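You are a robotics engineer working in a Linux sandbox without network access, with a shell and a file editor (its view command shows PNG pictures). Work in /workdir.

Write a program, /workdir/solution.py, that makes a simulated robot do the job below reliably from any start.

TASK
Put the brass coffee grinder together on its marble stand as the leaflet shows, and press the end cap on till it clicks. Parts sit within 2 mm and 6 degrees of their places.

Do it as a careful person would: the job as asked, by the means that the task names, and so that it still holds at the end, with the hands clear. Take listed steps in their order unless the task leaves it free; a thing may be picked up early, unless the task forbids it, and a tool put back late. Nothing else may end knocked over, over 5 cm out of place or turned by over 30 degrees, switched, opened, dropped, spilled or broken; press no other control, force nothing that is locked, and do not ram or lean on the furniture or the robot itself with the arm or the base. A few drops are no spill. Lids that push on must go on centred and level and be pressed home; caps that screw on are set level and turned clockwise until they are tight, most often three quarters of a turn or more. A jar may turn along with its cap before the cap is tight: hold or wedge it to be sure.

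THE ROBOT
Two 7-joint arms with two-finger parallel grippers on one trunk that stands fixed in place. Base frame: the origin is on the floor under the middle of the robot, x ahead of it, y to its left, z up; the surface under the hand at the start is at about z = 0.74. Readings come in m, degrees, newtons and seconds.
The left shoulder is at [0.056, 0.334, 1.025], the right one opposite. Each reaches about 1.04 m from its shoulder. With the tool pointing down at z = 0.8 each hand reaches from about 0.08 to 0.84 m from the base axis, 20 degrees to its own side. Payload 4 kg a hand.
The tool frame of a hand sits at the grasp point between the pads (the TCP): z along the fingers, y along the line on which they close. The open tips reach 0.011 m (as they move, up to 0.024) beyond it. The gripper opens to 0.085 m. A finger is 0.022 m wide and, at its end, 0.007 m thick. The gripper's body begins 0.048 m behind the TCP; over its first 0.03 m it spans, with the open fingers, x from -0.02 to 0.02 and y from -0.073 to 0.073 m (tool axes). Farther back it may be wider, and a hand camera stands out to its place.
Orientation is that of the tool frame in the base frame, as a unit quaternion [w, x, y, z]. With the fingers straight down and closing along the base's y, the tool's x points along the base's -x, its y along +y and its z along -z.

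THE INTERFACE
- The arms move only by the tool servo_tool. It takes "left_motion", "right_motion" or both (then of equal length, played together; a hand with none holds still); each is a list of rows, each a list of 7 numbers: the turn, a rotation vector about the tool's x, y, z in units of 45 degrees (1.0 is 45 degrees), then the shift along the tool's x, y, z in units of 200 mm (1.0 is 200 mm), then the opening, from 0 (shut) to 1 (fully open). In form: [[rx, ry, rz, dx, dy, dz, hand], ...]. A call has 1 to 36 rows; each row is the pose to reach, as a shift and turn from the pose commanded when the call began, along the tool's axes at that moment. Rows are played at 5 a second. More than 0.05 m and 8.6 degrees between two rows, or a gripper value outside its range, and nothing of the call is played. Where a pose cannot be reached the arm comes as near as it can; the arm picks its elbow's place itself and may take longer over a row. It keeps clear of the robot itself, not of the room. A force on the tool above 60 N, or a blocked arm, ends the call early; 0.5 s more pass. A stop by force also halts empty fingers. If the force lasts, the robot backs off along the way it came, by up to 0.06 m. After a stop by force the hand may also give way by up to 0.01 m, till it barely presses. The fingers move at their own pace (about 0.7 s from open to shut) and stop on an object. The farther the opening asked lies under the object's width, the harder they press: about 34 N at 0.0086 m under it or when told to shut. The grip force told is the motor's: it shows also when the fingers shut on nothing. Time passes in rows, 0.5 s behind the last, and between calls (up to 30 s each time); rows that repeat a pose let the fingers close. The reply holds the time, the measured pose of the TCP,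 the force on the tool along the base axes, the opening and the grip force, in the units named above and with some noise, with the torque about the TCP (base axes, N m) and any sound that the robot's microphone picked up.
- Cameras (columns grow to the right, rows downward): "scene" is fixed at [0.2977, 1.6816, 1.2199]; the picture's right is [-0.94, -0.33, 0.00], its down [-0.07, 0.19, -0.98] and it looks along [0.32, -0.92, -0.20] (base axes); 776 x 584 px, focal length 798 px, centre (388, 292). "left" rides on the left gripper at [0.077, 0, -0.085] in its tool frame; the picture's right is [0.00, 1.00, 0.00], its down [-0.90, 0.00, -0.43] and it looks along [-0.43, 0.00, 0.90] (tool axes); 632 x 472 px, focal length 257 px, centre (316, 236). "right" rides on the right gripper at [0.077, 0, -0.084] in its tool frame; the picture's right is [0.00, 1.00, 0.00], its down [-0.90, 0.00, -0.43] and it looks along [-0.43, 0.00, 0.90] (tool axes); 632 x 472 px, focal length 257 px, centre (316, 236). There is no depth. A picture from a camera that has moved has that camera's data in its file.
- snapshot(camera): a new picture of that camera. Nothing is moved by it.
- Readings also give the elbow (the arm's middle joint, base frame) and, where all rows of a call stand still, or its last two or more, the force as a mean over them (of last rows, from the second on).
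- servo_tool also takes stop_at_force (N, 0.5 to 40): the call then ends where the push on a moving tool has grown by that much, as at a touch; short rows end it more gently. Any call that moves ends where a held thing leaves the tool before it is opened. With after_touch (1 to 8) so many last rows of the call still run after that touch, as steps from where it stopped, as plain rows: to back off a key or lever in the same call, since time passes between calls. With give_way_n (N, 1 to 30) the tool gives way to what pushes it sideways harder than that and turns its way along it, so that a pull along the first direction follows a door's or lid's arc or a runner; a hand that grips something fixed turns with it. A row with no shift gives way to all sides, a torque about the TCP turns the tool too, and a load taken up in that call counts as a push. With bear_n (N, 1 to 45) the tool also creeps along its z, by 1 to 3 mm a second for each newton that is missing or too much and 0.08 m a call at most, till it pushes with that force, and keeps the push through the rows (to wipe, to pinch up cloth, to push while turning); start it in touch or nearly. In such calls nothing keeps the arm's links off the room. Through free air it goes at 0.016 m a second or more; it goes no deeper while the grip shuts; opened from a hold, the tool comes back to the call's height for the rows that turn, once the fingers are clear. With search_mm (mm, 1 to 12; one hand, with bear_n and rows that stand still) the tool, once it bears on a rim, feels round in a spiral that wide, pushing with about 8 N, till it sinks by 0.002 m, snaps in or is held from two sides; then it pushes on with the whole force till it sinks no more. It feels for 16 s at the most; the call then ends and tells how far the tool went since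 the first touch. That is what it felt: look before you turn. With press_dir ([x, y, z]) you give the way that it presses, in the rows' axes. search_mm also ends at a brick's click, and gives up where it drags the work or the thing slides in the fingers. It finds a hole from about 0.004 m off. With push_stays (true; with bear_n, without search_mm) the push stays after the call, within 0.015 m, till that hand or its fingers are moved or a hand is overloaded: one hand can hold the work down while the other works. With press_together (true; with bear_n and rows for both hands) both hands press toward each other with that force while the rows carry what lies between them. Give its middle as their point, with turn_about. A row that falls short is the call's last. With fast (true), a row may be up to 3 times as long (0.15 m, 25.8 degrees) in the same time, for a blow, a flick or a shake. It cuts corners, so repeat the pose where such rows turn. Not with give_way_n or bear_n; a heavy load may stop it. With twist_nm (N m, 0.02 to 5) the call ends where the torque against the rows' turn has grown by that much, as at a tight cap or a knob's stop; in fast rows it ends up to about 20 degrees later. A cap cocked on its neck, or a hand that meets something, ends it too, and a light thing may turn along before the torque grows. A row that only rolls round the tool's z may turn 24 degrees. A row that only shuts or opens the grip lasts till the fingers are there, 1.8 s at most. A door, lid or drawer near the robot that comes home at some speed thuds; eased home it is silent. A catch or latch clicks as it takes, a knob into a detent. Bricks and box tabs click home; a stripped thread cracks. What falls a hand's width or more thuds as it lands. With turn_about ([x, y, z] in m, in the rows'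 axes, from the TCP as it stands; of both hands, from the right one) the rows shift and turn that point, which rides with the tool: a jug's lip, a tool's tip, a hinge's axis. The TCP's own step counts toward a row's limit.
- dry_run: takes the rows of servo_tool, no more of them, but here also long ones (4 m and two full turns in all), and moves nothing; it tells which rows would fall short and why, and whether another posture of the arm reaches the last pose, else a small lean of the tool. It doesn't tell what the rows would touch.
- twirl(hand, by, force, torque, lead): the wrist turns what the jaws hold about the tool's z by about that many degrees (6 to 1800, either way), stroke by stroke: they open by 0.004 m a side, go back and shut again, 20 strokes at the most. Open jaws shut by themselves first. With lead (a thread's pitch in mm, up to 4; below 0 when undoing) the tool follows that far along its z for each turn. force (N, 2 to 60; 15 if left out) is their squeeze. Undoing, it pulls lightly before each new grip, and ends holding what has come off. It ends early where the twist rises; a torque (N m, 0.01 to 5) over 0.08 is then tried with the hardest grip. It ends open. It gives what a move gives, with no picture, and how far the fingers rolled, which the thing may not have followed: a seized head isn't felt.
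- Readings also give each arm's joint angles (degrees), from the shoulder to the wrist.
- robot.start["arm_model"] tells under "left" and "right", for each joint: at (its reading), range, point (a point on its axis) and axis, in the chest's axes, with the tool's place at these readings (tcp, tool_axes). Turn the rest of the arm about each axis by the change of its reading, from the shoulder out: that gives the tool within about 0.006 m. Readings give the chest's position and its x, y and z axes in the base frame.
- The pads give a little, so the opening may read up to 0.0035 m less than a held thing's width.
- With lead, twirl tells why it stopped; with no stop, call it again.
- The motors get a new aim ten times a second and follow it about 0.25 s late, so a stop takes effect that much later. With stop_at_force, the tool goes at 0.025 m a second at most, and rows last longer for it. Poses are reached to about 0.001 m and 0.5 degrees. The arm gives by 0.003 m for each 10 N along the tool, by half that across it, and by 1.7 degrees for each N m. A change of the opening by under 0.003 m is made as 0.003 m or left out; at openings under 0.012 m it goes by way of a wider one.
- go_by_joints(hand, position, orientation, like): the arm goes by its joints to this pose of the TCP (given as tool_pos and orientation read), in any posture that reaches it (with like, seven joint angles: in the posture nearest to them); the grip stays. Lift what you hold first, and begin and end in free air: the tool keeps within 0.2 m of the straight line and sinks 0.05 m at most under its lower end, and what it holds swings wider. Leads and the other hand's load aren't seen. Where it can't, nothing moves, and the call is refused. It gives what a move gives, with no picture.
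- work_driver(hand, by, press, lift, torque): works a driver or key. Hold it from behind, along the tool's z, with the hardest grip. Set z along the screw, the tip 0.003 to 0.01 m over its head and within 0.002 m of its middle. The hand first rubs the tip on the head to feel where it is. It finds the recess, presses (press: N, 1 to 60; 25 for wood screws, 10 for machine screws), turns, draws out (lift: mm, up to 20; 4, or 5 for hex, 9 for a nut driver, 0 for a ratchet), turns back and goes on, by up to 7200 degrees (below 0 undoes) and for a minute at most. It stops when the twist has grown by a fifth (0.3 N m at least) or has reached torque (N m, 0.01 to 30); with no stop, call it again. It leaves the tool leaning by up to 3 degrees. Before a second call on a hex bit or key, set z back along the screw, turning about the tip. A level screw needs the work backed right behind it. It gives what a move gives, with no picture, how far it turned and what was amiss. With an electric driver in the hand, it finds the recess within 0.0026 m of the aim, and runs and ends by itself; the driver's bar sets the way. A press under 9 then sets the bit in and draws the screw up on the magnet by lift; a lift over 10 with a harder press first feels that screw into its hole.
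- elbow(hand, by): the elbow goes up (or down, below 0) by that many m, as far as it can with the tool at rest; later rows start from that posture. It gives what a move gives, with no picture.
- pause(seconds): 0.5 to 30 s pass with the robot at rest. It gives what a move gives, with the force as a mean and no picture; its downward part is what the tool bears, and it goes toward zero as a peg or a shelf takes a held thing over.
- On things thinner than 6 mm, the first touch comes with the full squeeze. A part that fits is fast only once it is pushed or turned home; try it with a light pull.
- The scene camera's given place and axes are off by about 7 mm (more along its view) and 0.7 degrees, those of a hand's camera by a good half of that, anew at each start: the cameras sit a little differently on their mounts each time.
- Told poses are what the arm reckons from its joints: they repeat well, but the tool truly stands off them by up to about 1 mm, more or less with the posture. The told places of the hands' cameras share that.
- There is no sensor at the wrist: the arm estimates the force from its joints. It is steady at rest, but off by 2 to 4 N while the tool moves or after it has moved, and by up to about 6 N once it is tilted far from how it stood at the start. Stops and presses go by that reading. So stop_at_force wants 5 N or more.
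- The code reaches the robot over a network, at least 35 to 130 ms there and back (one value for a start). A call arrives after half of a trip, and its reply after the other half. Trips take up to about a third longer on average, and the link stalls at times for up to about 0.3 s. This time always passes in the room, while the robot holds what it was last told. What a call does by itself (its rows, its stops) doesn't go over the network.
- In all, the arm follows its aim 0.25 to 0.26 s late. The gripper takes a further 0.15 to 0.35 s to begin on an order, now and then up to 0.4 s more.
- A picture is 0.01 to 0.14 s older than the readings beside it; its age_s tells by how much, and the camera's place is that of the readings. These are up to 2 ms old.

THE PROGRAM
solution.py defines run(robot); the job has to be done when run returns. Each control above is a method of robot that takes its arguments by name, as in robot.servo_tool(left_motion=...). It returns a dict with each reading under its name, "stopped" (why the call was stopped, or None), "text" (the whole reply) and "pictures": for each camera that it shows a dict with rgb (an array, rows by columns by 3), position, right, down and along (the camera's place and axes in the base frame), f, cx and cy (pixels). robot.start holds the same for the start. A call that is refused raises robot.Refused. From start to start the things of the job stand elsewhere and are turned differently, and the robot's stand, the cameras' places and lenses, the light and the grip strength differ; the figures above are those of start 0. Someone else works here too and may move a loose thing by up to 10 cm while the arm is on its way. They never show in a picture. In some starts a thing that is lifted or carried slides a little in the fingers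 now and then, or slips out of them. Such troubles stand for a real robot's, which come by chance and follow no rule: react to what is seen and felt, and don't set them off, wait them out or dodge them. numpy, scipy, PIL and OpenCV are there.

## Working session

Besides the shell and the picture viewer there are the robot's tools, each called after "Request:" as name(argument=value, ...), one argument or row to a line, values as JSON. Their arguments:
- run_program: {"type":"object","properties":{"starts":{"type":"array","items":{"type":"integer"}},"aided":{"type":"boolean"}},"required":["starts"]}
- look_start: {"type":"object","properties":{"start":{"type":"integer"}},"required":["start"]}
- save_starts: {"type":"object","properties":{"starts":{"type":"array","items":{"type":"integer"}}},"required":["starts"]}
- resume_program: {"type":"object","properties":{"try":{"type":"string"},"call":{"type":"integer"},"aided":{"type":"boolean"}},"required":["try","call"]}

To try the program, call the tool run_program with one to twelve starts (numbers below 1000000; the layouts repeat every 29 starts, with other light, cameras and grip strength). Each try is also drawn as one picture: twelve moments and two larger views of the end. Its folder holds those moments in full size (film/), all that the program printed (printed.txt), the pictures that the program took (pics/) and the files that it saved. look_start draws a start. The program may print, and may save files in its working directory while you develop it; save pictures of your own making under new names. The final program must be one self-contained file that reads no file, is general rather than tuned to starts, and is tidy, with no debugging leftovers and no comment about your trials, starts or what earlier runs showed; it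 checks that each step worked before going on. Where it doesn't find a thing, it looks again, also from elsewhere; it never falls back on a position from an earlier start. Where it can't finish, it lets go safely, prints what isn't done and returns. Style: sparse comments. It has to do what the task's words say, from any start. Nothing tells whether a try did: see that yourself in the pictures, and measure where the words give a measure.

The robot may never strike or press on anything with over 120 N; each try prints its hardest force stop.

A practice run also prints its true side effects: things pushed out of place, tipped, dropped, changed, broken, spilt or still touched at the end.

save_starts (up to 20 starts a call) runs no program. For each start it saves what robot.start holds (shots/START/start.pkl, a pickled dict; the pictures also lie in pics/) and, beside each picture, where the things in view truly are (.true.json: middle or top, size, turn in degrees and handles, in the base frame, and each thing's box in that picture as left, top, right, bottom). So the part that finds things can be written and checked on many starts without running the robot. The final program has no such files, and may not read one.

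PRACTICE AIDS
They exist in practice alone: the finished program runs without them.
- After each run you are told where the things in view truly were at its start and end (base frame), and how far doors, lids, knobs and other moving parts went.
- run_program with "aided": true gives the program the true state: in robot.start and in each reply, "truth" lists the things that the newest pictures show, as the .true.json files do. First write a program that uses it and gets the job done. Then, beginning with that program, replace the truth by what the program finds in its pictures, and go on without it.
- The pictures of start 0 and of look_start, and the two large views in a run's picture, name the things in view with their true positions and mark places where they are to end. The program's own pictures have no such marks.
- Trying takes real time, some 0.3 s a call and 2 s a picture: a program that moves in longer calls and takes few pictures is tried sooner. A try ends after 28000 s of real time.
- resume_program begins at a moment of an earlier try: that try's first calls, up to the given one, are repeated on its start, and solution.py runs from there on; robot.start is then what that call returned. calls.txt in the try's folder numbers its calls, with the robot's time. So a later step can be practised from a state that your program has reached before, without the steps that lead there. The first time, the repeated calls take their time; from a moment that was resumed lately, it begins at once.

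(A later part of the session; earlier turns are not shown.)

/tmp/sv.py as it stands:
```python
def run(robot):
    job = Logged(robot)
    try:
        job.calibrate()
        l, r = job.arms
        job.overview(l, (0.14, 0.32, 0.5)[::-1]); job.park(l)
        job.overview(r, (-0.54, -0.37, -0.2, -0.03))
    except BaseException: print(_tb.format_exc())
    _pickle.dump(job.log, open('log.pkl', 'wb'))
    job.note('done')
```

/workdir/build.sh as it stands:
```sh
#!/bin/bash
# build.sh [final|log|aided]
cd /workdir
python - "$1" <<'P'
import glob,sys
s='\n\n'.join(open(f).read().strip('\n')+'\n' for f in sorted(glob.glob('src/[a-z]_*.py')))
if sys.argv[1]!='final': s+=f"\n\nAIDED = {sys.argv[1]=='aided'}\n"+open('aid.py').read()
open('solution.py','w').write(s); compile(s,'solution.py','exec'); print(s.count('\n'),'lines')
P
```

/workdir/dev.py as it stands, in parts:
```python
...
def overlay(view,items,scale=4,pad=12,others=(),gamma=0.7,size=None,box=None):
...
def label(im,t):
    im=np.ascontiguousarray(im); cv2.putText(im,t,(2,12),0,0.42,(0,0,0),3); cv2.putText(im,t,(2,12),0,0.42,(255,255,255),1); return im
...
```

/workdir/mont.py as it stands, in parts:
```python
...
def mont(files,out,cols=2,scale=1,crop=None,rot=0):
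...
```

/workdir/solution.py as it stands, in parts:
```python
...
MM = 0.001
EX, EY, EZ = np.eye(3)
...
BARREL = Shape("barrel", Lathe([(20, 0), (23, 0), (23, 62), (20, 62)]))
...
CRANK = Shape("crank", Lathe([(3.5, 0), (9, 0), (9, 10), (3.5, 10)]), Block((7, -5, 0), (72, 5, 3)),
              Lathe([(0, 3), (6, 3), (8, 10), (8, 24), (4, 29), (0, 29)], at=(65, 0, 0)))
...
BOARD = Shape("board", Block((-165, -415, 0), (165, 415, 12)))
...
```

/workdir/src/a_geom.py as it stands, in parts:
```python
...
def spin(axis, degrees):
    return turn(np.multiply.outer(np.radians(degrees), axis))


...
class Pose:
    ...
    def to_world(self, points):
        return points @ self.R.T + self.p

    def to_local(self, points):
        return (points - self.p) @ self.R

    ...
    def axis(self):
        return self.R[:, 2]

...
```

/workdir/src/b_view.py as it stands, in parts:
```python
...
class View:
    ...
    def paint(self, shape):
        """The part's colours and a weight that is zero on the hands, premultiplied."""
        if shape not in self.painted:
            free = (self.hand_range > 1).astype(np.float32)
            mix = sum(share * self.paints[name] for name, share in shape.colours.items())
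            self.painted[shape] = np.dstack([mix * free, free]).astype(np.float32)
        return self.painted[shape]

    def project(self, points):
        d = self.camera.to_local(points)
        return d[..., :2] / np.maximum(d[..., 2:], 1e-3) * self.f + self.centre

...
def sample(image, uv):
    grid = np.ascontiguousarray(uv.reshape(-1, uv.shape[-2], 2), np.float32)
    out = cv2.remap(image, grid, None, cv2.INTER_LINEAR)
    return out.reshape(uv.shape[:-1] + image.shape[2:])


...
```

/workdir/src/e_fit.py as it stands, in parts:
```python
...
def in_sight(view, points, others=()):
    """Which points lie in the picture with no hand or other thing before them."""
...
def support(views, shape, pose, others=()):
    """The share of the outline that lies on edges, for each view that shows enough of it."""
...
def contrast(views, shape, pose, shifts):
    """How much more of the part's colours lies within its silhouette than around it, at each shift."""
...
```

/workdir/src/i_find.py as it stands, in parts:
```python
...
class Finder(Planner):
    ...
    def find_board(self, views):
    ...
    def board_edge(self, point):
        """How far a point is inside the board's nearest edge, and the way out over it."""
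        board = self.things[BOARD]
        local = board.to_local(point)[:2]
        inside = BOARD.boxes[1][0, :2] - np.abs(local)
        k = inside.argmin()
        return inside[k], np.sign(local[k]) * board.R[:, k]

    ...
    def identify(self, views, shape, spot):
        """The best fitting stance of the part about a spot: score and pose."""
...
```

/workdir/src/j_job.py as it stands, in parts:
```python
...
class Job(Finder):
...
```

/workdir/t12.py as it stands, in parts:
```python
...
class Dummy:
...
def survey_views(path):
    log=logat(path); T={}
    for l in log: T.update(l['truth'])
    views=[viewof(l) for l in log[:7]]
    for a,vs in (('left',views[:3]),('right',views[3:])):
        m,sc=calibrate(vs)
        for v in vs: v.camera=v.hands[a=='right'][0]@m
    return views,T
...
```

```bash
cd /workdir && export OMP_NUM_THREADS=1; time python t12.py '013_*'; ./build.sh aided && cat /tmp/sv.py | sed 's/job.calibrate()/pass/' >> solution.py
```

```text
013_start58 board [-1.1 -3.4] -0.2 [0.32 0.32 0.28 0.1  0.2  0.25 0.31] 1.6s
      black bearing   [0.65, 0.44, 0.36, 0.25] err [-0.3  0.4 -0.7] tilt 38/37 yaw 0 1.7s
      burr ring       [0.71, 0.39, 0.32, 0.22] err [-0.9 -0.5 -0.1] tilt 0/0 yaw 0 0.9s
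   !! crank           [0.5, 0.4, 0.4, 0.35] err [ 1.6 -1.5  3.1] tilt 10/0 yaw 6 2.9s
      end cap         [0.72, 0.51, 0.48, 0.18] err [-0.6  0.5 -0. ] tilt 0/0 yaw 0 0.8s
013_start60 board [-0.1 -2.9] -0.1 [0.53 0.47 0.49 0.32 0.38 0.37 0.48] 1.5s
      burr ring       [0.78, 0.49, 0.22, 0.2] err [-0.2 -1.7  0.1] tilt 0/0 yaw 0 0.8s
      crank           [0.68, 0.56, 0.44, 0.26] err [-0.7 -1.6  0.5] tilt 0/0 yaw -0 2.1s
013_start61 board [-0.4  0.4] -0.3 [0.32 0.37 0.19 0.4  0.28 0.31 0.34] 1.4s
      black bearing   [0.73, 0.27, 0.25] err [-0.6 -0.7 -0.1] tilt 0/0 yaw 0 1.5s
      burr ring       [0.7, 0.45, 0.25, 0.2] err [ 0.8  1.  -0.2] tilt 0/0 yaw 0 0.8s
013_start62 board [0.5 0.5] 0.0 [0.41 0.38 0.46 0.54 0.66 0.46 0.26] 1.3s
      cup             [0.79, 0.79, 0.59, 0.47] err [0.3 0.1 0. ] tilt 0/0 yaw 0 0.9s
      burr ring       [0.74, 0.49, 0.18, 0.15] err [0.1 0.7 0. ] tilt 0/0 yaw 0 0.6s
      crank           [0.7, 0.4, 0.23, 0.19] err [0.7 0.9 1.1] tilt 13/13 yaw -1 1.9s
013_start64 board [-0.5  0.6] 0.0 [0.26 0.38 0.34 0.51 0.37 0.31 0.42] 1.5s
      black bearing   [0.8, 0.34, 0.23, 0.17] err [-0.4 -0.  -0.1] tilt 0/0 yaw 0 1.4s
      burr ring       [0.75, 0.42, 0.2, 0.19] err [-0.4  0.3 -0. ] tilt 0/0 yaw 0 0.8s
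      crank           [0.66, 0.43, 0.31, 0.2] err [-0.2 -0.9  0.6] tilt 0/0 yaw -0 2.6s
013_start65 board [-0.1  1. ] -0.1 [0.45 0.28 0.37 0.55 0.54 0.47 0.43] 1.3s
      cup             [0.84, 0.75, 0.62, 0.45] err [-0. -1.  0.] tilt 0/0 yaw 0 0.9s
   !! crank           [0.4, 0.4, 0.32, 0.19] err [ -2.2 -12.4  -0.1] tilt 83/87 yaw -1 2.1s
013_start66 board [-0.3  0.2] -0.1 [0.23 0.29 0.27 0.54 0.44 0.41 0.24] 1.5s
      cup             [0.94, 0.75, 0.59, 0.47] err [-0.3  0.6 -0.5] tilt 19/18 yaw 0 0.9s
      black bearing   [0.76, 0.33, 0.32, 0.21] err [-0.1  0.2 -0.2] tilt 0/0 yaw 0 1.1s
      burr ring       [0.65, 0.48, 0.25, 0.23] err [-0.7  0.4 -0.1] tilt 0/0 yaw 0 0.6s
013_start70 board [-0.4  0.6] 0.1 [0.34 0.29 0.47 0.66 0.5  0.43 0.32] 1.4s
      cup             [0.88, 0.78, 0.54, 0.47] err [ 0.4 -0.4  0. ] tilt 0/0 yaw 0 1.0s
      burr ring       [0.8, 0.46, 0.45, 0.2] err [ 0.  -0.4 -0. ] tilt 0/0 yaw 0 0.7s
013_start74 board [1.1 0.5] 0.0 [0.46 0.34 0.47 0.64 0.65 0.54 0.54] 1.4s
      cup             [0.76, 0.64, 0.6, 0.39] err [ 0.7  0.1 -0. ] tilt 0/0 yaw 0 0.9s
      burr ring       [0.75, 0.45, 0.45, 0.38] err [ 0.3  0.5 -0. ] tilt 0/0 yaw 0 0.8s
   !! crank           [0.47, 0.45, 0.44, 0.11] err [ 237.8 -827.8  -15.7] tilt 93/0 yaw -25 2.0s
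013_start75 board [-1.1  0.2] -0.0 [0.42 0.35 0.43 0.41 0.4  0.46 0.39] 1.4s
      black bearing   [0.78, 0.35, 0.25, 0.21] err [ 0.1  0.  -0. ] tilt 0/0 yaw 0 1.4s
      burr ring       [0.76, 0.43, 0.43, 0.14] err [-0.4  0.4 -0. ] tilt 0/0 yaw 0 0.9s
      crank           [0.78, 0.77, 0.39, 0.24] err [-0.3  0.1  0.6] tilt 11/11 yaw 0 2.6s
013_start79 board [0.3 0.7] 0.1 [0.43 0.39 0.42 0.56 0.58 0.51 0.41] 1.3s
      cup             [0.89, 0.7, 0.62, 0.36] err [-0.9  0.3 -0. ] tilt 0/0 yaw 0 1.0s
      black bearing   [0.8, 0.36, 0.21] err [-0.2  0.3 -0.1] tilt 0/0 yaw 0 1.5s
      burr ring       [0.75, 0.47, 0.45, 0.32] err [-1.   1.1 -0.1] tilt 0/0 yaw 0 0.9s
      crank           [0.76, 0.76, 0.45, 0.19] err [-0.6 -0.1  0.6] tilt 0/0 yaw 0 2.6s
013_start84 board [0.  1.4] -0.0 [0.47 0.44 0.45 0.6  0.59 0.51 0.4 ] 1.5s
      burr ring       [0.7, 0.45, 0.22, 0.18] err [-0.8 -1.  -0. ] tilt 0/0 yaw 0 0.8s
      crank           [0.71, 0.71, 0.42, 0.23] err [-0.2 -1.4  0.5] tilt 0/0 yaw -0 2.1s
1595 lines
real	1m16.510s
user	2m28.527s
sys	0m1.682s
```

Request:
run_program(
  starts=[59,63,67,68,69,71,72,73,76,77,78,80],
  aided=true,
)

```text
start 59: the program ran to its end; ended at 38 s after 15 calls; force stops 0; side effects: none; picture: runs/014_start59/film.png
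truly, at the start (base frame, m): marble stand middle [0.539, -0.189, 0.767], turned 13.0 degrees; grinder cup middle [0.563, 0.083, 0.777], turned -125.0 degrees; black bearing middle [0.738, -0.378, 0.76], turned 66.0 degrees; burr spindle middle [0.67, -0.185, 0.827], turned -90.0 degrees; burr ring middle [0.743, 0.198, 0.764], turned 55.0 degrees; grinder barrel middle [0.487, -0.062, 0.771], turned -167.0 degrees; copper bearing middle [0.75, 0.064, 0.76], turned -154.0 degrees; domed lid middle [0.523, -0.313, 0.762], turned -47.0 degrees; red collar middle [0.453, 0.225, 0.744], turned -108.0 degrees; grinder crank middle [0.601, 0.359, 0.766], turned -160.0 degrees; end cap middle [0.727, -0.218, 0.761], turned 36.0 degrees; grinder board middle [0.685, -0.025, 0.753], turned -90.0 degrees
truly, at the end (base frame, m): marble stand middle [0.539, -0.189, 0.767], turned 13.0 degrees; grinder cup middle [0.563, 0.083, 0.777], turned -125.0 degrees; black bearing middle [0.738, -0.378, 0.76], turned 66.0 degrees; burr spindle middle [0.67, -0.185, 0.827], turned -90.0 degrees; burr ring middle [0.743, 0.198, 0.764], turned 55.0 degrees; grinder barrel middle [0.487, -0.062, 0.771], turned -167.0 degrees; copper bearing middle [0.75, 0.064, 0.76], turned -154.0 degrees; domed lid middle [0.523, -0.313, 0.762], turned -47.0 degrees; red collar middle [0.453, 0.225, 0.744], turned -108.0 degrees; grinder crank middle [0.601, 0.359, 0.766], turned -160.0 degrees; end cap middle [0.727, -0.218, 0.761], turned 36.0 degrees; grinder board middle [0.685, -0.025, 0.753], turned -90.0 degrees; grinder leaflet middle [0.991, -0.071, 0.873], turned -87.0 degrees
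truly, parts that move: brown mailer left inner wall turns from 90 (shut) to 0 (open) degrees: 0 at the start, 0 to 0 on the way, 0 at the end
[15 38s] done

start 63: the program ran to its end; ended at 19 s after 15 calls; force stops 0; side effects: none; picture: runs/014_start63/film.png
truly, at the start (base frame, m): marble stand middle [0.607, 0.047, 0.767], turned -102.0 degrees; grinder cup middle [0.531, 0.165, 0.765], turned -24.0 degrees; black bearing middle [0.727, -0.348, 0.76], turned 54.0 degrees; burr spindle middle [0.72, -0.135, 0.827], turned -90.0 degrees; burr ring middle [0.72, 0.195, 0.764], turned -38.0 degrees; grinder barrel middle [0.653, -0.079, 0.783], turned -6.0 degrees; copper bearing middle [0.796, 0.246, 0.76], turned -164.0 degrees; domed lid middle [0.632, -0.215, 0.762], turned 180.0 degrees; red collar middle [0.743, 0.431, 0.756], turned 32.0 degrees; grinder crank middle [0.779, 0.349, 0.766], turned 27.0 degrees; end cap middle [0.775, -0.251, 0.761], turned 156.0 degrees
truly, at the end (base frame, m): marble stand middle [0.607, 0.047, 0.767], turned -102.0 degrees; grinder cup middle [0.531, 0.165, 0.765], turned -24.0 degrees; black bearing middle [0.727, -0.348, 0.76], turned 54.0 degrees; burr spindle middle [0.72, -0.135, 0.827], turned -90.0 degrees; burr ring middle [0.72, 0.195, 0.764], turned -38.0 degrees; grinder barrel middle [0.653, -0.079, 0.783], turned -6.0 degrees; copper bearing middle [0.796, 0.246, 0.76], turned -164.0 degrees; domed lid middle [0.632, -0.215, 0.762], turned 180.0 degrees; red collar middle [0.743, 0.431, 0.756], turned 32.0 degrees; grinder crank middle [0.779, 0.349, 0.766], turned 27.0 degrees; end cap middle [0.775, -0.251, 0.761], turned 156.0 degrees; grinder board middle [0.735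, 0.025, 0.753], turned -90.0 degrees
[15 19s] done

start 67: the program ran to its end; ended at 30 s after 15 calls; force stops 0; side effects: none; picture: runs/014_start67/film.png
truly, at the start (base frame, m): marble stand middle [0.487, -0.016, 0.764], turned 94.0 degrees; grinder cup middle [0.673, 0.29, 0.777], turned 171.0 degrees; black bearing middle [0.716, -0.442, 0.76], turned 132.0 degrees; burr spindle middle [0.658, -0.229, 0.827], turned -90.0 degrees; burr ring middle [0.689, 0.187, 0.764], turned 28.0 degrees; grinder barrel middle [0.532, -0.189, 0.783], turned -49.0 degrees; copper bearing middle [0.744, 0.114, 0.76], turned -76.0 degrees; domed lid middle [0.579, -0.45, 0.762], turned -103.0 degrees; red collar middle [0.619, 0.025, 0.756], turned -122.0 degrees; grinder crank middle [0.553, 0.204, 0.766], turned -51.0 degrees; end cap middle [0.707, -0.223, 0.761], turned 21.0 degrees; grinder board middle [0.672, -0.069, 0.753], turned -90.0 degrees
truly, at the end (base frame, m): marble stand middle [0.487, -0.016, 0.764], turned 94.0 degrees; grinder cup middle [0.673, 0.29, 0.777], turned 171.0 degrees; black bearing middle [0.716, -0.442, 0.76], turned 132.0 degrees; burr spindle middle [0.658, -0.229, 0.827], turned -90.0 degrees; burr ring middle [0.689, 0.187, 0.764], turned 28.0 degrees; grinder barrel middle [0.532, -0.189, 0.783], turned -49.0 degrees; copper bearing middle [0.744, 0.114, 0.76], turned -76.0 degrees; domed lid middle [0.579, -0.45, 0.762], turned -103.0 degrees; red collar middle [0.619, 0.025, 0.756], turned -122.0 degrees; grinder crank middle [0.553, 0.204, 0.766], turned -51.0 degrees; end cap middle [0.707, -0.223, 0.761], turned 21.0 degrees; grinder board middle [0.672, -0.069, 0.753], turned -90.0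 degrees; grinder leaflet middle [0.99, -0.017, 0.873], turned -80.0 degrees
truly, parts that move: brown mailer left inner wall turns from 90 (shut) to 0 (open) degrees: 0 at the start, 0 to 0 on the way, 0 at the end
[15 30s] done

start 68: the program ran to its end; ended at 29 s after 15 calls; force stops 0; side effects: none; picture: runs/014_start68/film.png
truly, at the start (base frame, m): marble stand middle [0.535, 0.053, 0.767], turned -106.0 degrees; grinder cup middle [0.553, 0.2, 0.777], turned -132.0 degrees; black bearing middle [0.737, -0.069, 0.76], turned -169.0 degrees; burr spindle middle [0.67, -0.085, 0.827], turned -90.0 degrees; burr ring middle [0.763, 0.328, 0.764], turned -93.0 degrees; grinder barrel middle [0.575, -0.099, 0.783], turned 136.0 degrees; copper bearing middle [0.67, 0.203, 0.76], turned -74.0 degrees; domed lid middle [0.561, -0.315, 0.762], turned -56.0 degrees; red collar middle [0.707, 0.468, 0.756], turned 149.0 degrees; grinder crank middle [0.488, 0.349, 0.761], turned 32.0 degrees; end cap middle [0.741, -0.198, 0.761], turned 117.0 degrees; dried mint box middle [0.77, -0.51, 0.749], turned -5.0 degrees
truly, at the end (base frame, m): marble stand middle [0.535, 0.053, 0.767], turned -106.0 degrees; grinder cup middle [0.553, 0.2, 0.777], turned -132.0 degrees; black bearing middle [0.737, -0.069, 0.76], turned -169.0 degrees; burr spindle middle [0.67, -0.085, 0.827], turned -90.0 degrees; burr ring middle [0.763, 0.328, 0.764], turned -93.0 degrees; grinder barrel middle [0.575, -0.099, 0.783], turned 136.0 degrees; copper bearing middle [0.67, 0.203, 0.76], turned -74.0 degrees; domed lid middle [0.561, -0.315, 0.762], turned -56.0 degrees; red collar middle [0.707, 0.468, 0.756], turned 149.0 degrees; grinder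 crank middle [0.488, 0.349, 0.761], turned 32.0 degrees; end cap middle [0.741, -0.198, 0.761], turned 117.0 degrees; grinder board middle [0.685, 0.075, 0.753], turned -90.0 degrees; grinder leaflet middle [0.971, -0.001, 0.873], turned -88.0 degrees
truly, parts that move: brown mailer left inner wall turns from 90 (shut) to 0 (open) degrees: 0 at the start, 0 to 0 on the way, 0 at the end; brown mailer left wall top turns from 90 (shut) to 0 (open) degrees: 0 at the start, 0 to 0 on the way, 0 at the end
[15 29s] done

start 69: the program ran to its end; ended at 37 s after 15 calls; force stops 0; side effects: none; picture: runs/014_start69/film.png
truly, at the start (base frame, m): marble stand middle [0.511, 0.086, 0.766], turned -121.0 degrees; grinder cup middle [0.483, 0.223, 0.765], turned 60.0 degrees; black bearing middle [0.723, -0.318, 0.76], turned 91.0 degrees; burr spindle middle [0.67, -0.085, 0.827], turned -90.0 degrees; burr ring middle [0.644, 0.314, 0.764], turned 73.0 degrees; grinder barrel middle [0.525, -0.108, 0.783], turned -139.0 degrees; copper bearing middle [0.692, 0.205, 0.76], turned -166.0 degrees; domed lid middle [0.573, -0.287, 0.762], turned -96.0 degrees; red collar middle [0.545, 0.445, 0.756], turned -16.0 degrees; grinder crank middle [0.739, 0.369, 0.766], turned 111.0 degrees; end cap middle [0.638, -0.034, 0.761], turned -86.0 degrees; grinder board middle [0.685, 0.075, 0.753], turned -90.0 degrees
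truly, at the end (base frame, m): marble stand middle [0.511, 0.086, 0.766], turned -121.0 degrees; grinder cup middle [0.483, 0.223, 0.765], turned 60.0 degrees; black bearing middle [0.723, -0.318, 0.76], turned 91.0 degrees; burr spindle middle [0.67, -0.085, 0.827], turned -90.0 degrees; burr ring middle [0.644, 0.314, 0.764], turned 73.0 degrees; grinder barrel middle [0.525, -0.108, 0.783], turned -139.0 degrees; copper bearing middle [0.692, 0.205, 0.76], turned -166.0 degrees; domed lid middle [0.573, -0.287, 0.762], turned -96.0 degrees; red collar middle [0.545, 0.445, 0.756], turned -16.0 degrees; grinder crank middle [0.739, 0.369, 0.766], turned 111.0 degrees; end cap middle [0.638, -0.034, 0.761], turned -86.0 degrees; grinder board middle [0.685, 0.075, 0.753], turned -90.0 degrees; grinder leaflet middle [0.991, 0.07, 0.873], turned -97.0 degrees
truly, parts that move: brown mailer left inner wall turns from 90 (shut) to 0 (open) degrees: 0 at the start, 0 to 0 on the way, 0 at the end; brown mailer left wall top turns from 90 (shut) to 0 (open) degrees: 0 at the start, 0 to 0 on the way, 0 at the end
[15 37s] done

start 71: the program ran to its end; ended at 38 s after 15 calls; force stops 0; side effects: none; picture: runs/014_start71/film.png
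truly, at the start (base frame, m): marble stand middle [0.675, -0.075, 0.767], turned -90.0 degrees; grinder cup middle [0.78, 0.319, 0.777], turned 121.0 degrees; black bearing middle [0.78, -0.378, 0.76], turned 54.0 degrees; burr spindle middle [0.72, -0.235, 0.827], turned -90.0 degrees; burr ring middle [0.73, 0.143, 0.764], turned -108.0 degrees; grinder barrel middle [0.604, -0.199, 0.783], turned -13.0 degrees; copper bearing middle [0.766, 0.068, 0.76], turned 47.0 degrees; domed lid middle [0.63, -0.489, 0.762], turned 114.0 degrees; red collar middle [0.492, 0.149, 0.744], turned 101.0 degrees; grinder crank middle [0.552, -0.003, 0.762], turned -122.0 degrees; end cap middle [0.775, -0.226, 0.761], turned 54.0 degrees; grinder board middle [0.735, -0.075, 0.753], turned -90.0 degrees
truly, at the end (base frame, m): marble stand middle [0.675, -0.075, 0.767], turned -90.0 degrees; grinder cup middle [0.78, 0.319, 0.777], turned 121.0 degrees; black bearing middle [0.78, -0.378, 0.76], turned 54.0 degrees; burr spindle middle [0.72, -0.235, 0.827], turned -90.0 degrees; burr ring middle [0.73, 0.143, 0.764], turned -108.0 degrees; grinder barrel middle [0.604, -0.199, 0.783], turned -13.0 degrees; copper bearing middle [0.766, 0.068, 0.76], turned 47.0 degrees; domed lid middle [0.63, -0.489, 0.762], turned 114.0 degrees; red collar middle [0.492, 0.149, 0.744], turned 101.0 degrees; grinder crank middle [0.552, -0.003, 0.762], turned -122.0 degrees; end cap middle [0.775, -0.226, 0.761], turned 54.0 degrees; grinder board middle [0.735, -0.075, 0.753], turned -90.0 degrees
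[15 38s] done

start 72: the program ran to its end; ended at 38 s after 15 calls; force stops 0; side effects: none; picture: runs/014_start72/film.png
truly, at the start (base frame, m): marble stand middle [0.496, 0.012, 0.764], turned 56.0 degrees; grinder cup middle [0.551, 0.251, 0.777], turned 50.0 degrees; black bearing middle [0.735, -0.211, 0.76], turned 26.0 degrees; burr spindle middle [0.67, -0.185, 0.827], turned -90.0 degrees; burr ring middle [0.769, 0.106, 0.764], turned -135.0 degrees; grinder barrel middle [0.525, -0.159, 0.783], turned 26.0 degrees; copper bearing middle [0.639, 0.149, 0.76], turned 44.0 degrees; domed lid middle [0.569, -0.432, 0.762], turned -149.0 degrees; red collar middle [0.707, 0.307, 0.756], turned 28.0 degrees; grinder crank middle [0.576, 0.374, 0.766], turned 12.0 degrees; end cap middle [0.645, -0.401, 0.761], turned 67.0 degrees; grinder board middle [0.685, -0.025, 0.753], turned -90.0 degrees
truly, at the end (base frame, m): marble stand middle [0.496, 0.012, 0.764], turned 56.0 degrees; grinder cup middle [0.551, 0.251, 0.777], turned 50.0 degrees; black bearing middle [0.735, -0.211, 0.76], turned 26.0 degrees; burr spindle middle [0.67, -0.185, 0.827], turned -90.0 degrees; burr ring middle [0.769, 0.106, 0.764], turned -135.0 degrees; grinder barrel middle [0.525, -0.159, 0.783], turned 26.0 degrees; copper bearing middle [0.639, 0.149, 0.76], turned 44.0 degrees; domed lid middle [0.569, -0.432, 0.762], turned -149.0 degrees; red collar middle [0.707, 0.307, 0.756], turned 28.0 degrees; grinder crank middle [0.576, 0.374, 0.766], turned 12.0 degrees; end cap middle [0.645, -0.401, 0.761], turned 67.0 degrees; grinder board middle [0.685, -0.025, 0.753], turned -90.0 degrees; grinder leaflet middle [0.986, -0.099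, 0.873], turned -99.0 degrees
truly, parts that move: brown mailer left inner wall turns from 90 (shut) to 0 (open) degrees: 0 at the start, 0 to 0 on the way, 0 at the end
[15 38s] done

start 73: the program ran to its end; ended at 38 s after 15 calls; force stops 0; side effects: none; picture: runs/014_start73/film.png
truly, at the start (base frame, m): marble stand middle [0.527, -0.052, 0.767], turned -118.0 degrees; grinder cup middle [0.541, 0.161, 0.777], turned -78.0 degrees; black bearing middle [0.74, -0.301, 0.76], turned -95.0 degrees; burr spindle middle [0.67, -0.135, 0.827], turned -90.0 degrees; burr ring middle [0.719, 0.222, 0.764], turned 5.0 degrees; grinder barrel middle [0.487, -0.29, 0.771], turned -110.0 degrees; copper bearing middle [0.739, 0.292, 0.76], turned -173.0 degrees; domed lid middle [0.619, -0.234, 0.762], turned 130.0 degrees; red collar middle [0.565, 0.391, 0.756], turned -141.0 degrees; grinder crank middle [0.755, 0.378, 0.766], turned 84.0 degrees; end cap middle [0.723, -0.21, 0.761], turned 167.0 degrees; grinder board middle [0.685, 0.025, 0.753], turned -90.0 degrees
truly, at the end (base frame, m): marble stand middle [0.527, -0.052, 0.767], turned -118.0 degrees; grinder cup middle [0.541, 0.161, 0.777], turned -78.0 degrees; black bearing middle [0.74, -0.301, 0.76], turned -95.0 degrees; burr spindle middle [0.67, -0.135, 0.827], turned -90.0 degrees; burr ring middle [0.719, 0.222, 0.764], turned 5.0 degrees; grinder barrel middle [0.487, -0.29, 0.771], turned -110.0 degrees; copper bearing middle [0.739, 0.292, 0.76], turned -173.0 degrees; domed lid middle [0.619, -0.234, 0.762], turned 130.0 degrees; red collar middle [0.565, 0.391, 0.756], turned -141.0 degrees; grinder crank middle [0.755, 0.378, 0.766], turned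 84.0 degrees; end cap middle [0.723, -0.21, 0.761], turned 167.0 degrees; grinder board middle [0.685, 0.025, 0.753], turned -90.0 degrees; grinder leaflet middle [0.994, 0.019, 0.873], turned -86.0 degrees
truly, parts that move: brown mailer left inner wall turns from 90 (shut) to 0 (open) degrees: 0 at the start, 0 to 0 on the way, 0 at the end; brown mailer left wall top turns from 90 (shut) to 0 (open) degrees: 0 at the start, 0 to 0 on the way, 0 at the end
[15 38s] done

start 76: the program ran to its end; ended at 37 s after 16 calls; force stops 0; side effects: none; picture: runs/014_start76/film.png
truly, at the start (base frame, m): marble stand middle [0.572, -0.106, 0.767], turned 34.0 degrees; grinder cup middle [0.665, 0.26, 0.777], turned -17.0 degrees; black bearing middle [0.647, -0.435, 0.76], turned 69.0 degrees; burr spindle middle [0.67, -0.235, 0.827], turned -90.0 degrees; burr ring middle [0.741, 0.122, 0.764], turned 39.0 degrees; grinder barrel middle [0.495, -0.234, 0.771], turned -8.0 degrees; copper bearing middle [0.65, 0.034, 0.76], turned 26.0 degrees; domed lid middle [0.484, -0.391, 0.75], turned 179.0 degrees; red collar middle [0.567, 0.139, 0.756], turned 73.0 degrees; grinder crank middle [0.531, 0.271, 0.766], turned 151.0 degrees; end cap middle [0.741, -0.456, 0.761], turned 78.0 degrees; grinder board middle [0.685, -0.075, 0.753], turned -90.0 degrees
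truly, at the end (base frame, m): marble stand middle [0.572, -0.106, 0.767], turned 34.0 degrees; grinder cup middle [0.665, 0.26, 0.777], turned -17.0 degrees; burr spindle middle [0.67, -0.235, 0.827], turned -90.0 degrees; burr ring middle [0.741, 0.122, 0.764], turned 39.0 degrees; grinder barrel middle [0.495, -0.234, 0.771], turned -8.0 degrees; copper bearing middle [0.65, 0.034, 0.76], turned 26.0 degrees; domed lid middle [0.484, -0.391, 0.75], turned 179.0 degrees; red collar middle [0.567, 0.139, 0.756], turned 73.0 degrees; grinder crank middle [0.531, 0.271, 0.766], turned 151.0 degrees; grinder board middle [0.685, -0.075, 0.753], turned -90.0 degrees; grinder leaflet middle [0.979, -0.026, 0.873], turned -89.0 degrees
truly, parts that move: brown mailer left inner wall turns from 90 (shut) to 0 (open) degrees: 0 at the start, 0 to 0 on the way, 0 at the end
[16 37s] done

start 77: the program ran to its end; ended at 38 s after 15 calls; force stops 0; side effects: none; picture: runs/014_start77/film.png
truly, at the start (base frame, m): marble stand middle [0.484, -0.105, 0.763], turned 108.0 degrees; grinder cup middle [0.65, 0.27, 0.777], turned -149.0 degrees; black bearing middle [0.653, -0.421, 0.76], turned 11.0 degrees; burr spindle middle [0.67, -0.285, 0.827], turned -90.0 degrees; burr ring middle [0.651, -0.02, 0.764], turned 43.0 degrees; grinder barrel middle [0.604, -0.582, 0.762], turned 180.0 degrees; copper bearing middle [0.646, 0.071, 0.76], turned 77.0 degrees; domed lid middle [0.611, -0.23, 0.762], turned -6.0 degrees; red collar middle [0.668, 0.178, 0.756], turned 170.0 degrees; grinder crank middle [0.521, 0.084, 0.766], turned -73.0 degrees; end cap middle [0.748, -0.345, 0.761], turned -8.0 degrees; grinder board middle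 [0.685, -0.125, 0.753], turned -90.0 degrees
truly, at the end (base frame, m): marble stand middle [0.484, -0.105, 0.763], turned 108.0 degrees; grinder cup middle [0.65, 0.27, 0.777], turned -149.0 degrees; black bearing middle [0.653, -0.421, 0.76], turned 11.0 degrees; burr spindle middle [0.67, -0.285, 0.827], turned -90.0 degrees; burr ring middle [0.651, -0.02, 0.764], turned 43.0 degrees; grinder barrel middle [0.604, -0.582, 0.762], turned 180.0 degrees; copper bearing middle [0.646, 0.071, 0.76], turned 77.0 degrees; domed lid middle [0.611, -0.23, 0.762], turned -6.0 degrees; red collar middle [0.668, 0.178, 0.756], turned 170.0 degrees; grinder crank middle [0.521, 0.084, 0.766], turned -73.0 degrees; grinder board middle [0.685, -0.125, 0.753], turned -90.0 degrees; grinder leaflet middle [0.978, -0.073, 0.873], turned -91.0 degrees
[15 38s] done

start 78: the program ran to its end; ended at 39 s after 15 calls; force stops 0; side effects: none; picture: runs/014_start78/film.png
truly, at the start (base frame, m): marble stand middle [0.572, -0.058, 0.767], turned -64.0 degrees; grinder cup middle [0.532, 0.252, 0.777], turned 127.0 degrees; black bearing middle [0.755, -0.22, 0.76], turned 103.0 degrees; burr spindle middle [0.67, -0.235, 0.827], turned -90.0 degrees; burr ring middle [0.638, 0.163, 0.764], turned 125.0 degrees; grinder barrel middle [0.525, -0.244, 0.783], turned -23.0 degrees; copper bearing middle [0.744, 0.104, 0.76], turned 50.0 degrees; domed lid middle [0.538, -0.378, 0.762], turned -66.0 degrees; red collar middle [0.553, 0.186, 0.756], turned -107.0 degrees; grinder crank middle [0.496, 0.163, 0.754], turned 61.0 degrees; end cap middle [0.713, -0.415, 0.761], turned -81.0 degrees; grinder board middle [0.685, -0.075, 0.753],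 turned -90.0 degrees
truly, at the end (base frame, m): marble stand middle [0.572, -0.058, 0.767], turned -64.0 degrees; grinder cup middle [0.532, 0.252, 0.777], turned 127.0 degrees; black bearing middle [0.755, -0.22, 0.76], turned 103.0 degrees; burr spindle middle [0.67, -0.235, 0.827], turned -90.0 degrees; burr ring middle [0.638, 0.163, 0.764], turned 125.0 degrees; grinder barrel middle [0.525, -0.244, 0.783], turned -23.0 degrees; copper bearing middle [0.744, 0.104, 0.76], turned 50.0 degrees; domed lid middle [0.538, -0.378, 0.762], turned -66.0 degrees; red collar middle [0.553, 0.186, 0.756], turned -107.0 degrees; grinder crank middle [0.496, 0.163, 0.754], turned 61.0 degrees; end cap middle [0.713, -0.415, 0.761], turned -81.0 degrees; grinder board middle [0.685, -0.075, 0.753], turned -90.0 degrees; grinder leaflet middle [0.989, -0.044, 0.873], turned -86.0 degrees
truly, parts that move: brown mailer left inner wall turns from 90 (shut) to 0 (open) degrees: 0 at the start, 0 to 0 on the way, 0 at the end
[15 39s] done

start 80: the program ran to its end; ended at 39 s after 15 calls; force stops 0; side effects: none; picture: runs/014_start80/film.png
truly, at the start (base frame, m): marble stand middle [0.499, 0.129, 0.764], turned 49.0 degrees; grinder cup middle [0.558, 0.446, 0.777], turned 139.0 degrees; black bearing middle [0.73, -0.277, 0.76], turned -145.0 degrees; burr spindle middle [0.67, -0.085, 0.827], turned -90.0 degrees; burr ring middle [0.681, 0.269, 0.764], turned -162.0 degrees; grinder barrel middle [0.524, -0.083, 0.783], turned -11.0 degrees; copper bearing middle [0.739, 0.177, 0.76], turned -10.0 degrees; domed lid middle [0.572, -0.18, 0.762], turned 47.0 degrees; red collar middle [0.447, 0.337, 0.744], turned 28.0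 degrees; grinder crank middle [0.685, 0.407, 0.766], turned -5.0 degrees; end cap middle [0.638, -0.234, 0.761], turned 179.0 degrees; grinder board middle [0.685, 0.075, 0.753], turned -90.0 degrees
truly, at the end (base frame, m): marble stand middle [0.499, 0.129, 0.764], turned 49.0 degrees; grinder cup middle [0.558, 0.446, 0.777], turned 139.0 degrees; black bearing middle [0.73, -0.277, 0.76], turned -145.0 degrees; burr spindle middle [0.67, -0.085, 0.827], turned -90.0 degrees; burr ring middle [0.681, 0.269, 0.764], turned -162.0 degrees; grinder barrel middle [0.524, -0.083, 0.783], turned -11.0 degrees; copper bearing middle [0.739, 0.177, 0.76], turned -10.0 degrees; domed lid middle [0.572, -0.18, 0.762], turned 47.0 degrees; red collar middle [0.447, 0.337, 0.744], turned 28.0 degrees; grinder crank middle [0.685, 0.407, 0.766], turned -5.0 degrees; end cap middle [0.638, -0.234, 0.761], turned 179.0 degrees; grinder board middle [0.685, 0.075, 0.753], turned -90.0 degrees; grinder leaflet middle [0.977, 0.109, 0.873], turned -95.0 degrees
truly, parts that move: brown mailer left inner wall turns from 90 (shut) to 0 (open) degrees: 0 at the start, 0 to 0 on the way, 0 at the end; brown mailer left wall top turns from 90 (shut) to 0 (open) degrees: 0 at the start, 0 to 0 on the way, 0 at the end
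[15 39s] done
```

```bash
cd /workdir && cat > t13.py <<'E'
from t12 import *
ims=[]
for path in ['013_start58','013_start74','013_start65','013_start62']:
    views,T=survey_views(path); t=T['grinder crank']; c=np.array(t['centre'])
    R=spin(EZ,t['yaw'])@(spin(EX,-87) if t['tilt']>60 else np.eye(3))
    for v in views[:3]:
        if not in_sight(v,c[None])[0]: continue
        p=Pose(c-R@CRANK.middle,R); im=overlay(v,[(CRANK,p)],size=300)
        uv=v.project(c).astype(int); lo=np.maximum(uv-50,0)
        pm=cv2.resize(np.clip(v.paint(CRANK)[lo[1]:lo[1]+100,lo[0]:lo[0]+100,0]*200,0,255).astype(np.uint8),(300,300))
        ims+=[label(im,path+' %.2f %.2f'%(sum(support([v],CRANK,p)),contrast([v],CRANK,p,np.zeros((1,3)))[0])),np.dstack([pm]*3)]
mont(ims,'/tmp/a.png',6)
E
python t13.py
```

```text
(no output)
```

View /tmp/a.png

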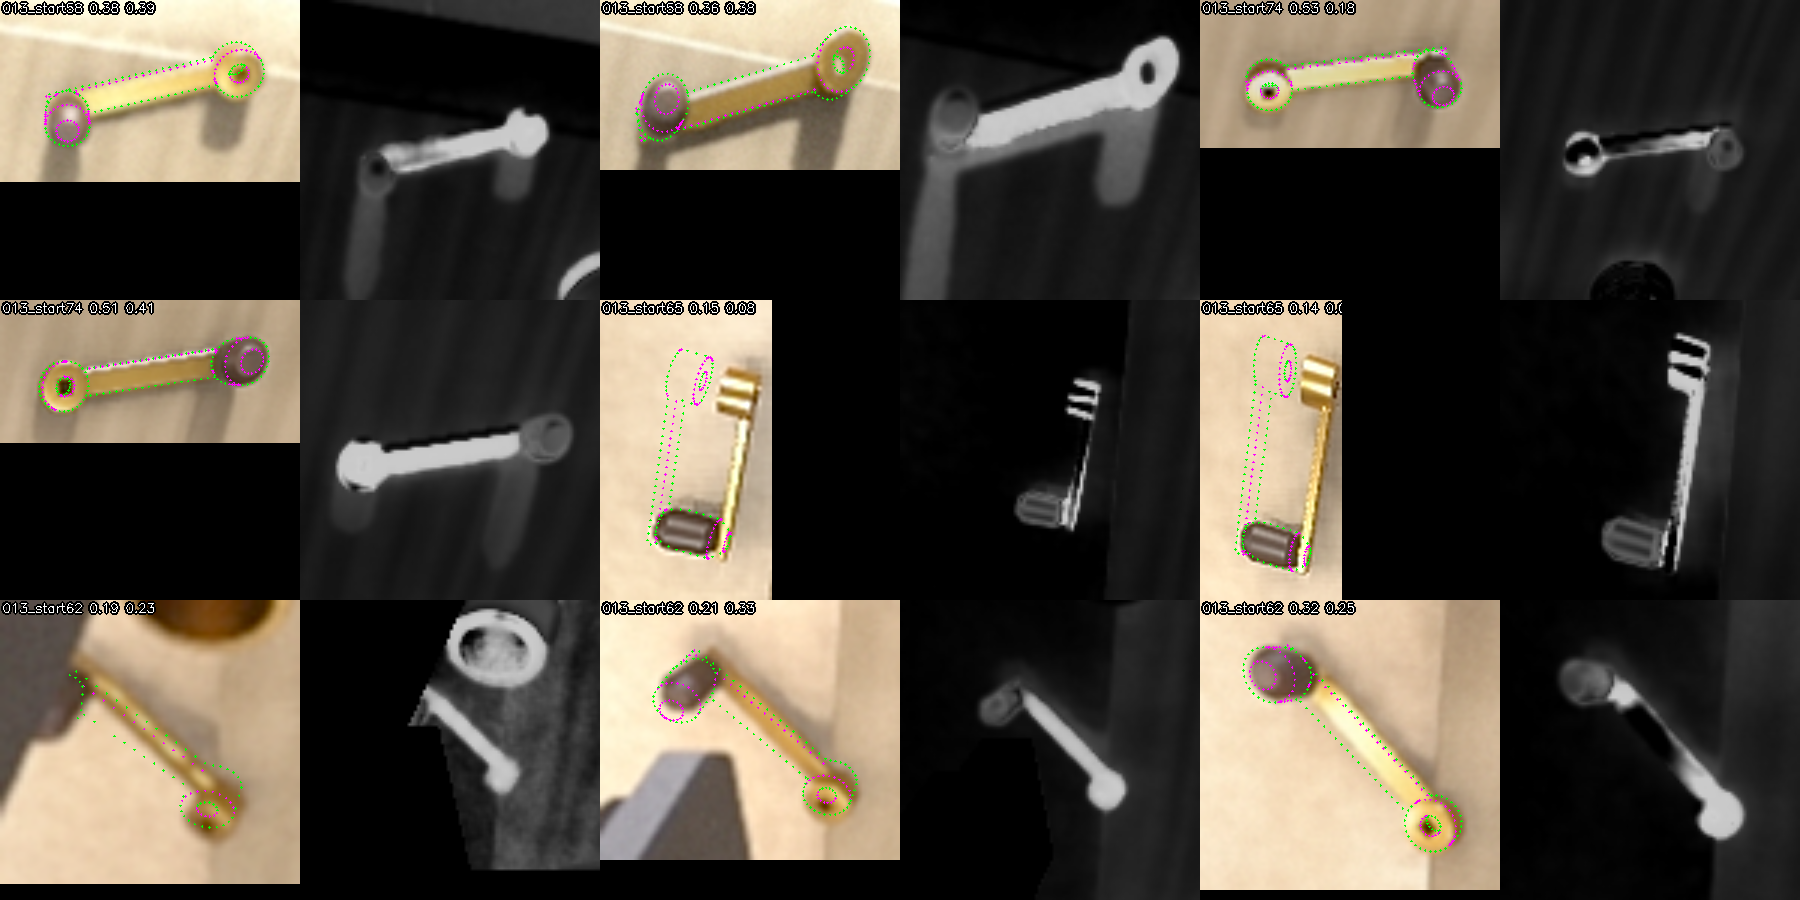

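```bash
cd /workdir && cat > t14.py <<'E'
from t12 import *
ims=[];prof=[]
for path in ['013_start60','013_start62','013_start65','013_start66','013_start70','013_start79','014_start77','013_start64','013_start74']:
    views,T=survey_views(path); J=Job(Dummy()); J.things[BOARD]=J.find_board(views)
    c=np.array(T['grinder barrel']['centre']); s,p=J.identify(views,BARREL,c)
    _,out=J.board_edge(c)
    if p.tilt>60 and p.axis@out<0 or p.tilt>120: p=p@Pose([0,0,0.062],spin(EX,180))
    for v in sorted([v for v in views if in_sight(v,c[None])[0]],key=lambda v:np.linalg.norm(v.camera.p-c))[:2]:
        eye=p.to_local(v.camera.p); z,ph=np.meshgrid(np.arange(62,0,-0.25)*MM,np.radians(np.linspace(-60,60,190))+np.arctan2(eye[1],eye[0]),indexing='ij')
        P=p.to_world(np.dstack([0.023*np.cos(ph),0.023*np.sin(ph),z])); im=sample(v.rgb,v.project(P))
        g=np.log(im.astype(float).mean(2)+6); g=g-cv2.GaussianBlur(g,(1,0),sigmaX=0.1,sigmaY=30); m=g.mean(1)
        im=np.hstack([im,np.zeros((248,90,3),np.uint8)])
        cv2.polylines(im,[np.c_[240+m*100,np.arange(248)].astype(np.int32)],False,(255,255,255))
        for k in range(0,62,10): cv2.putText(im,str(k),(192,248-4*k),0,0.3,(0,255,0))
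        ims.append(label(im,path[4:]+' %.0f'%p.tilt))
mont(ims,'/tmp/a.png',6)
E
python t14.py
```

```text
(no output)
```

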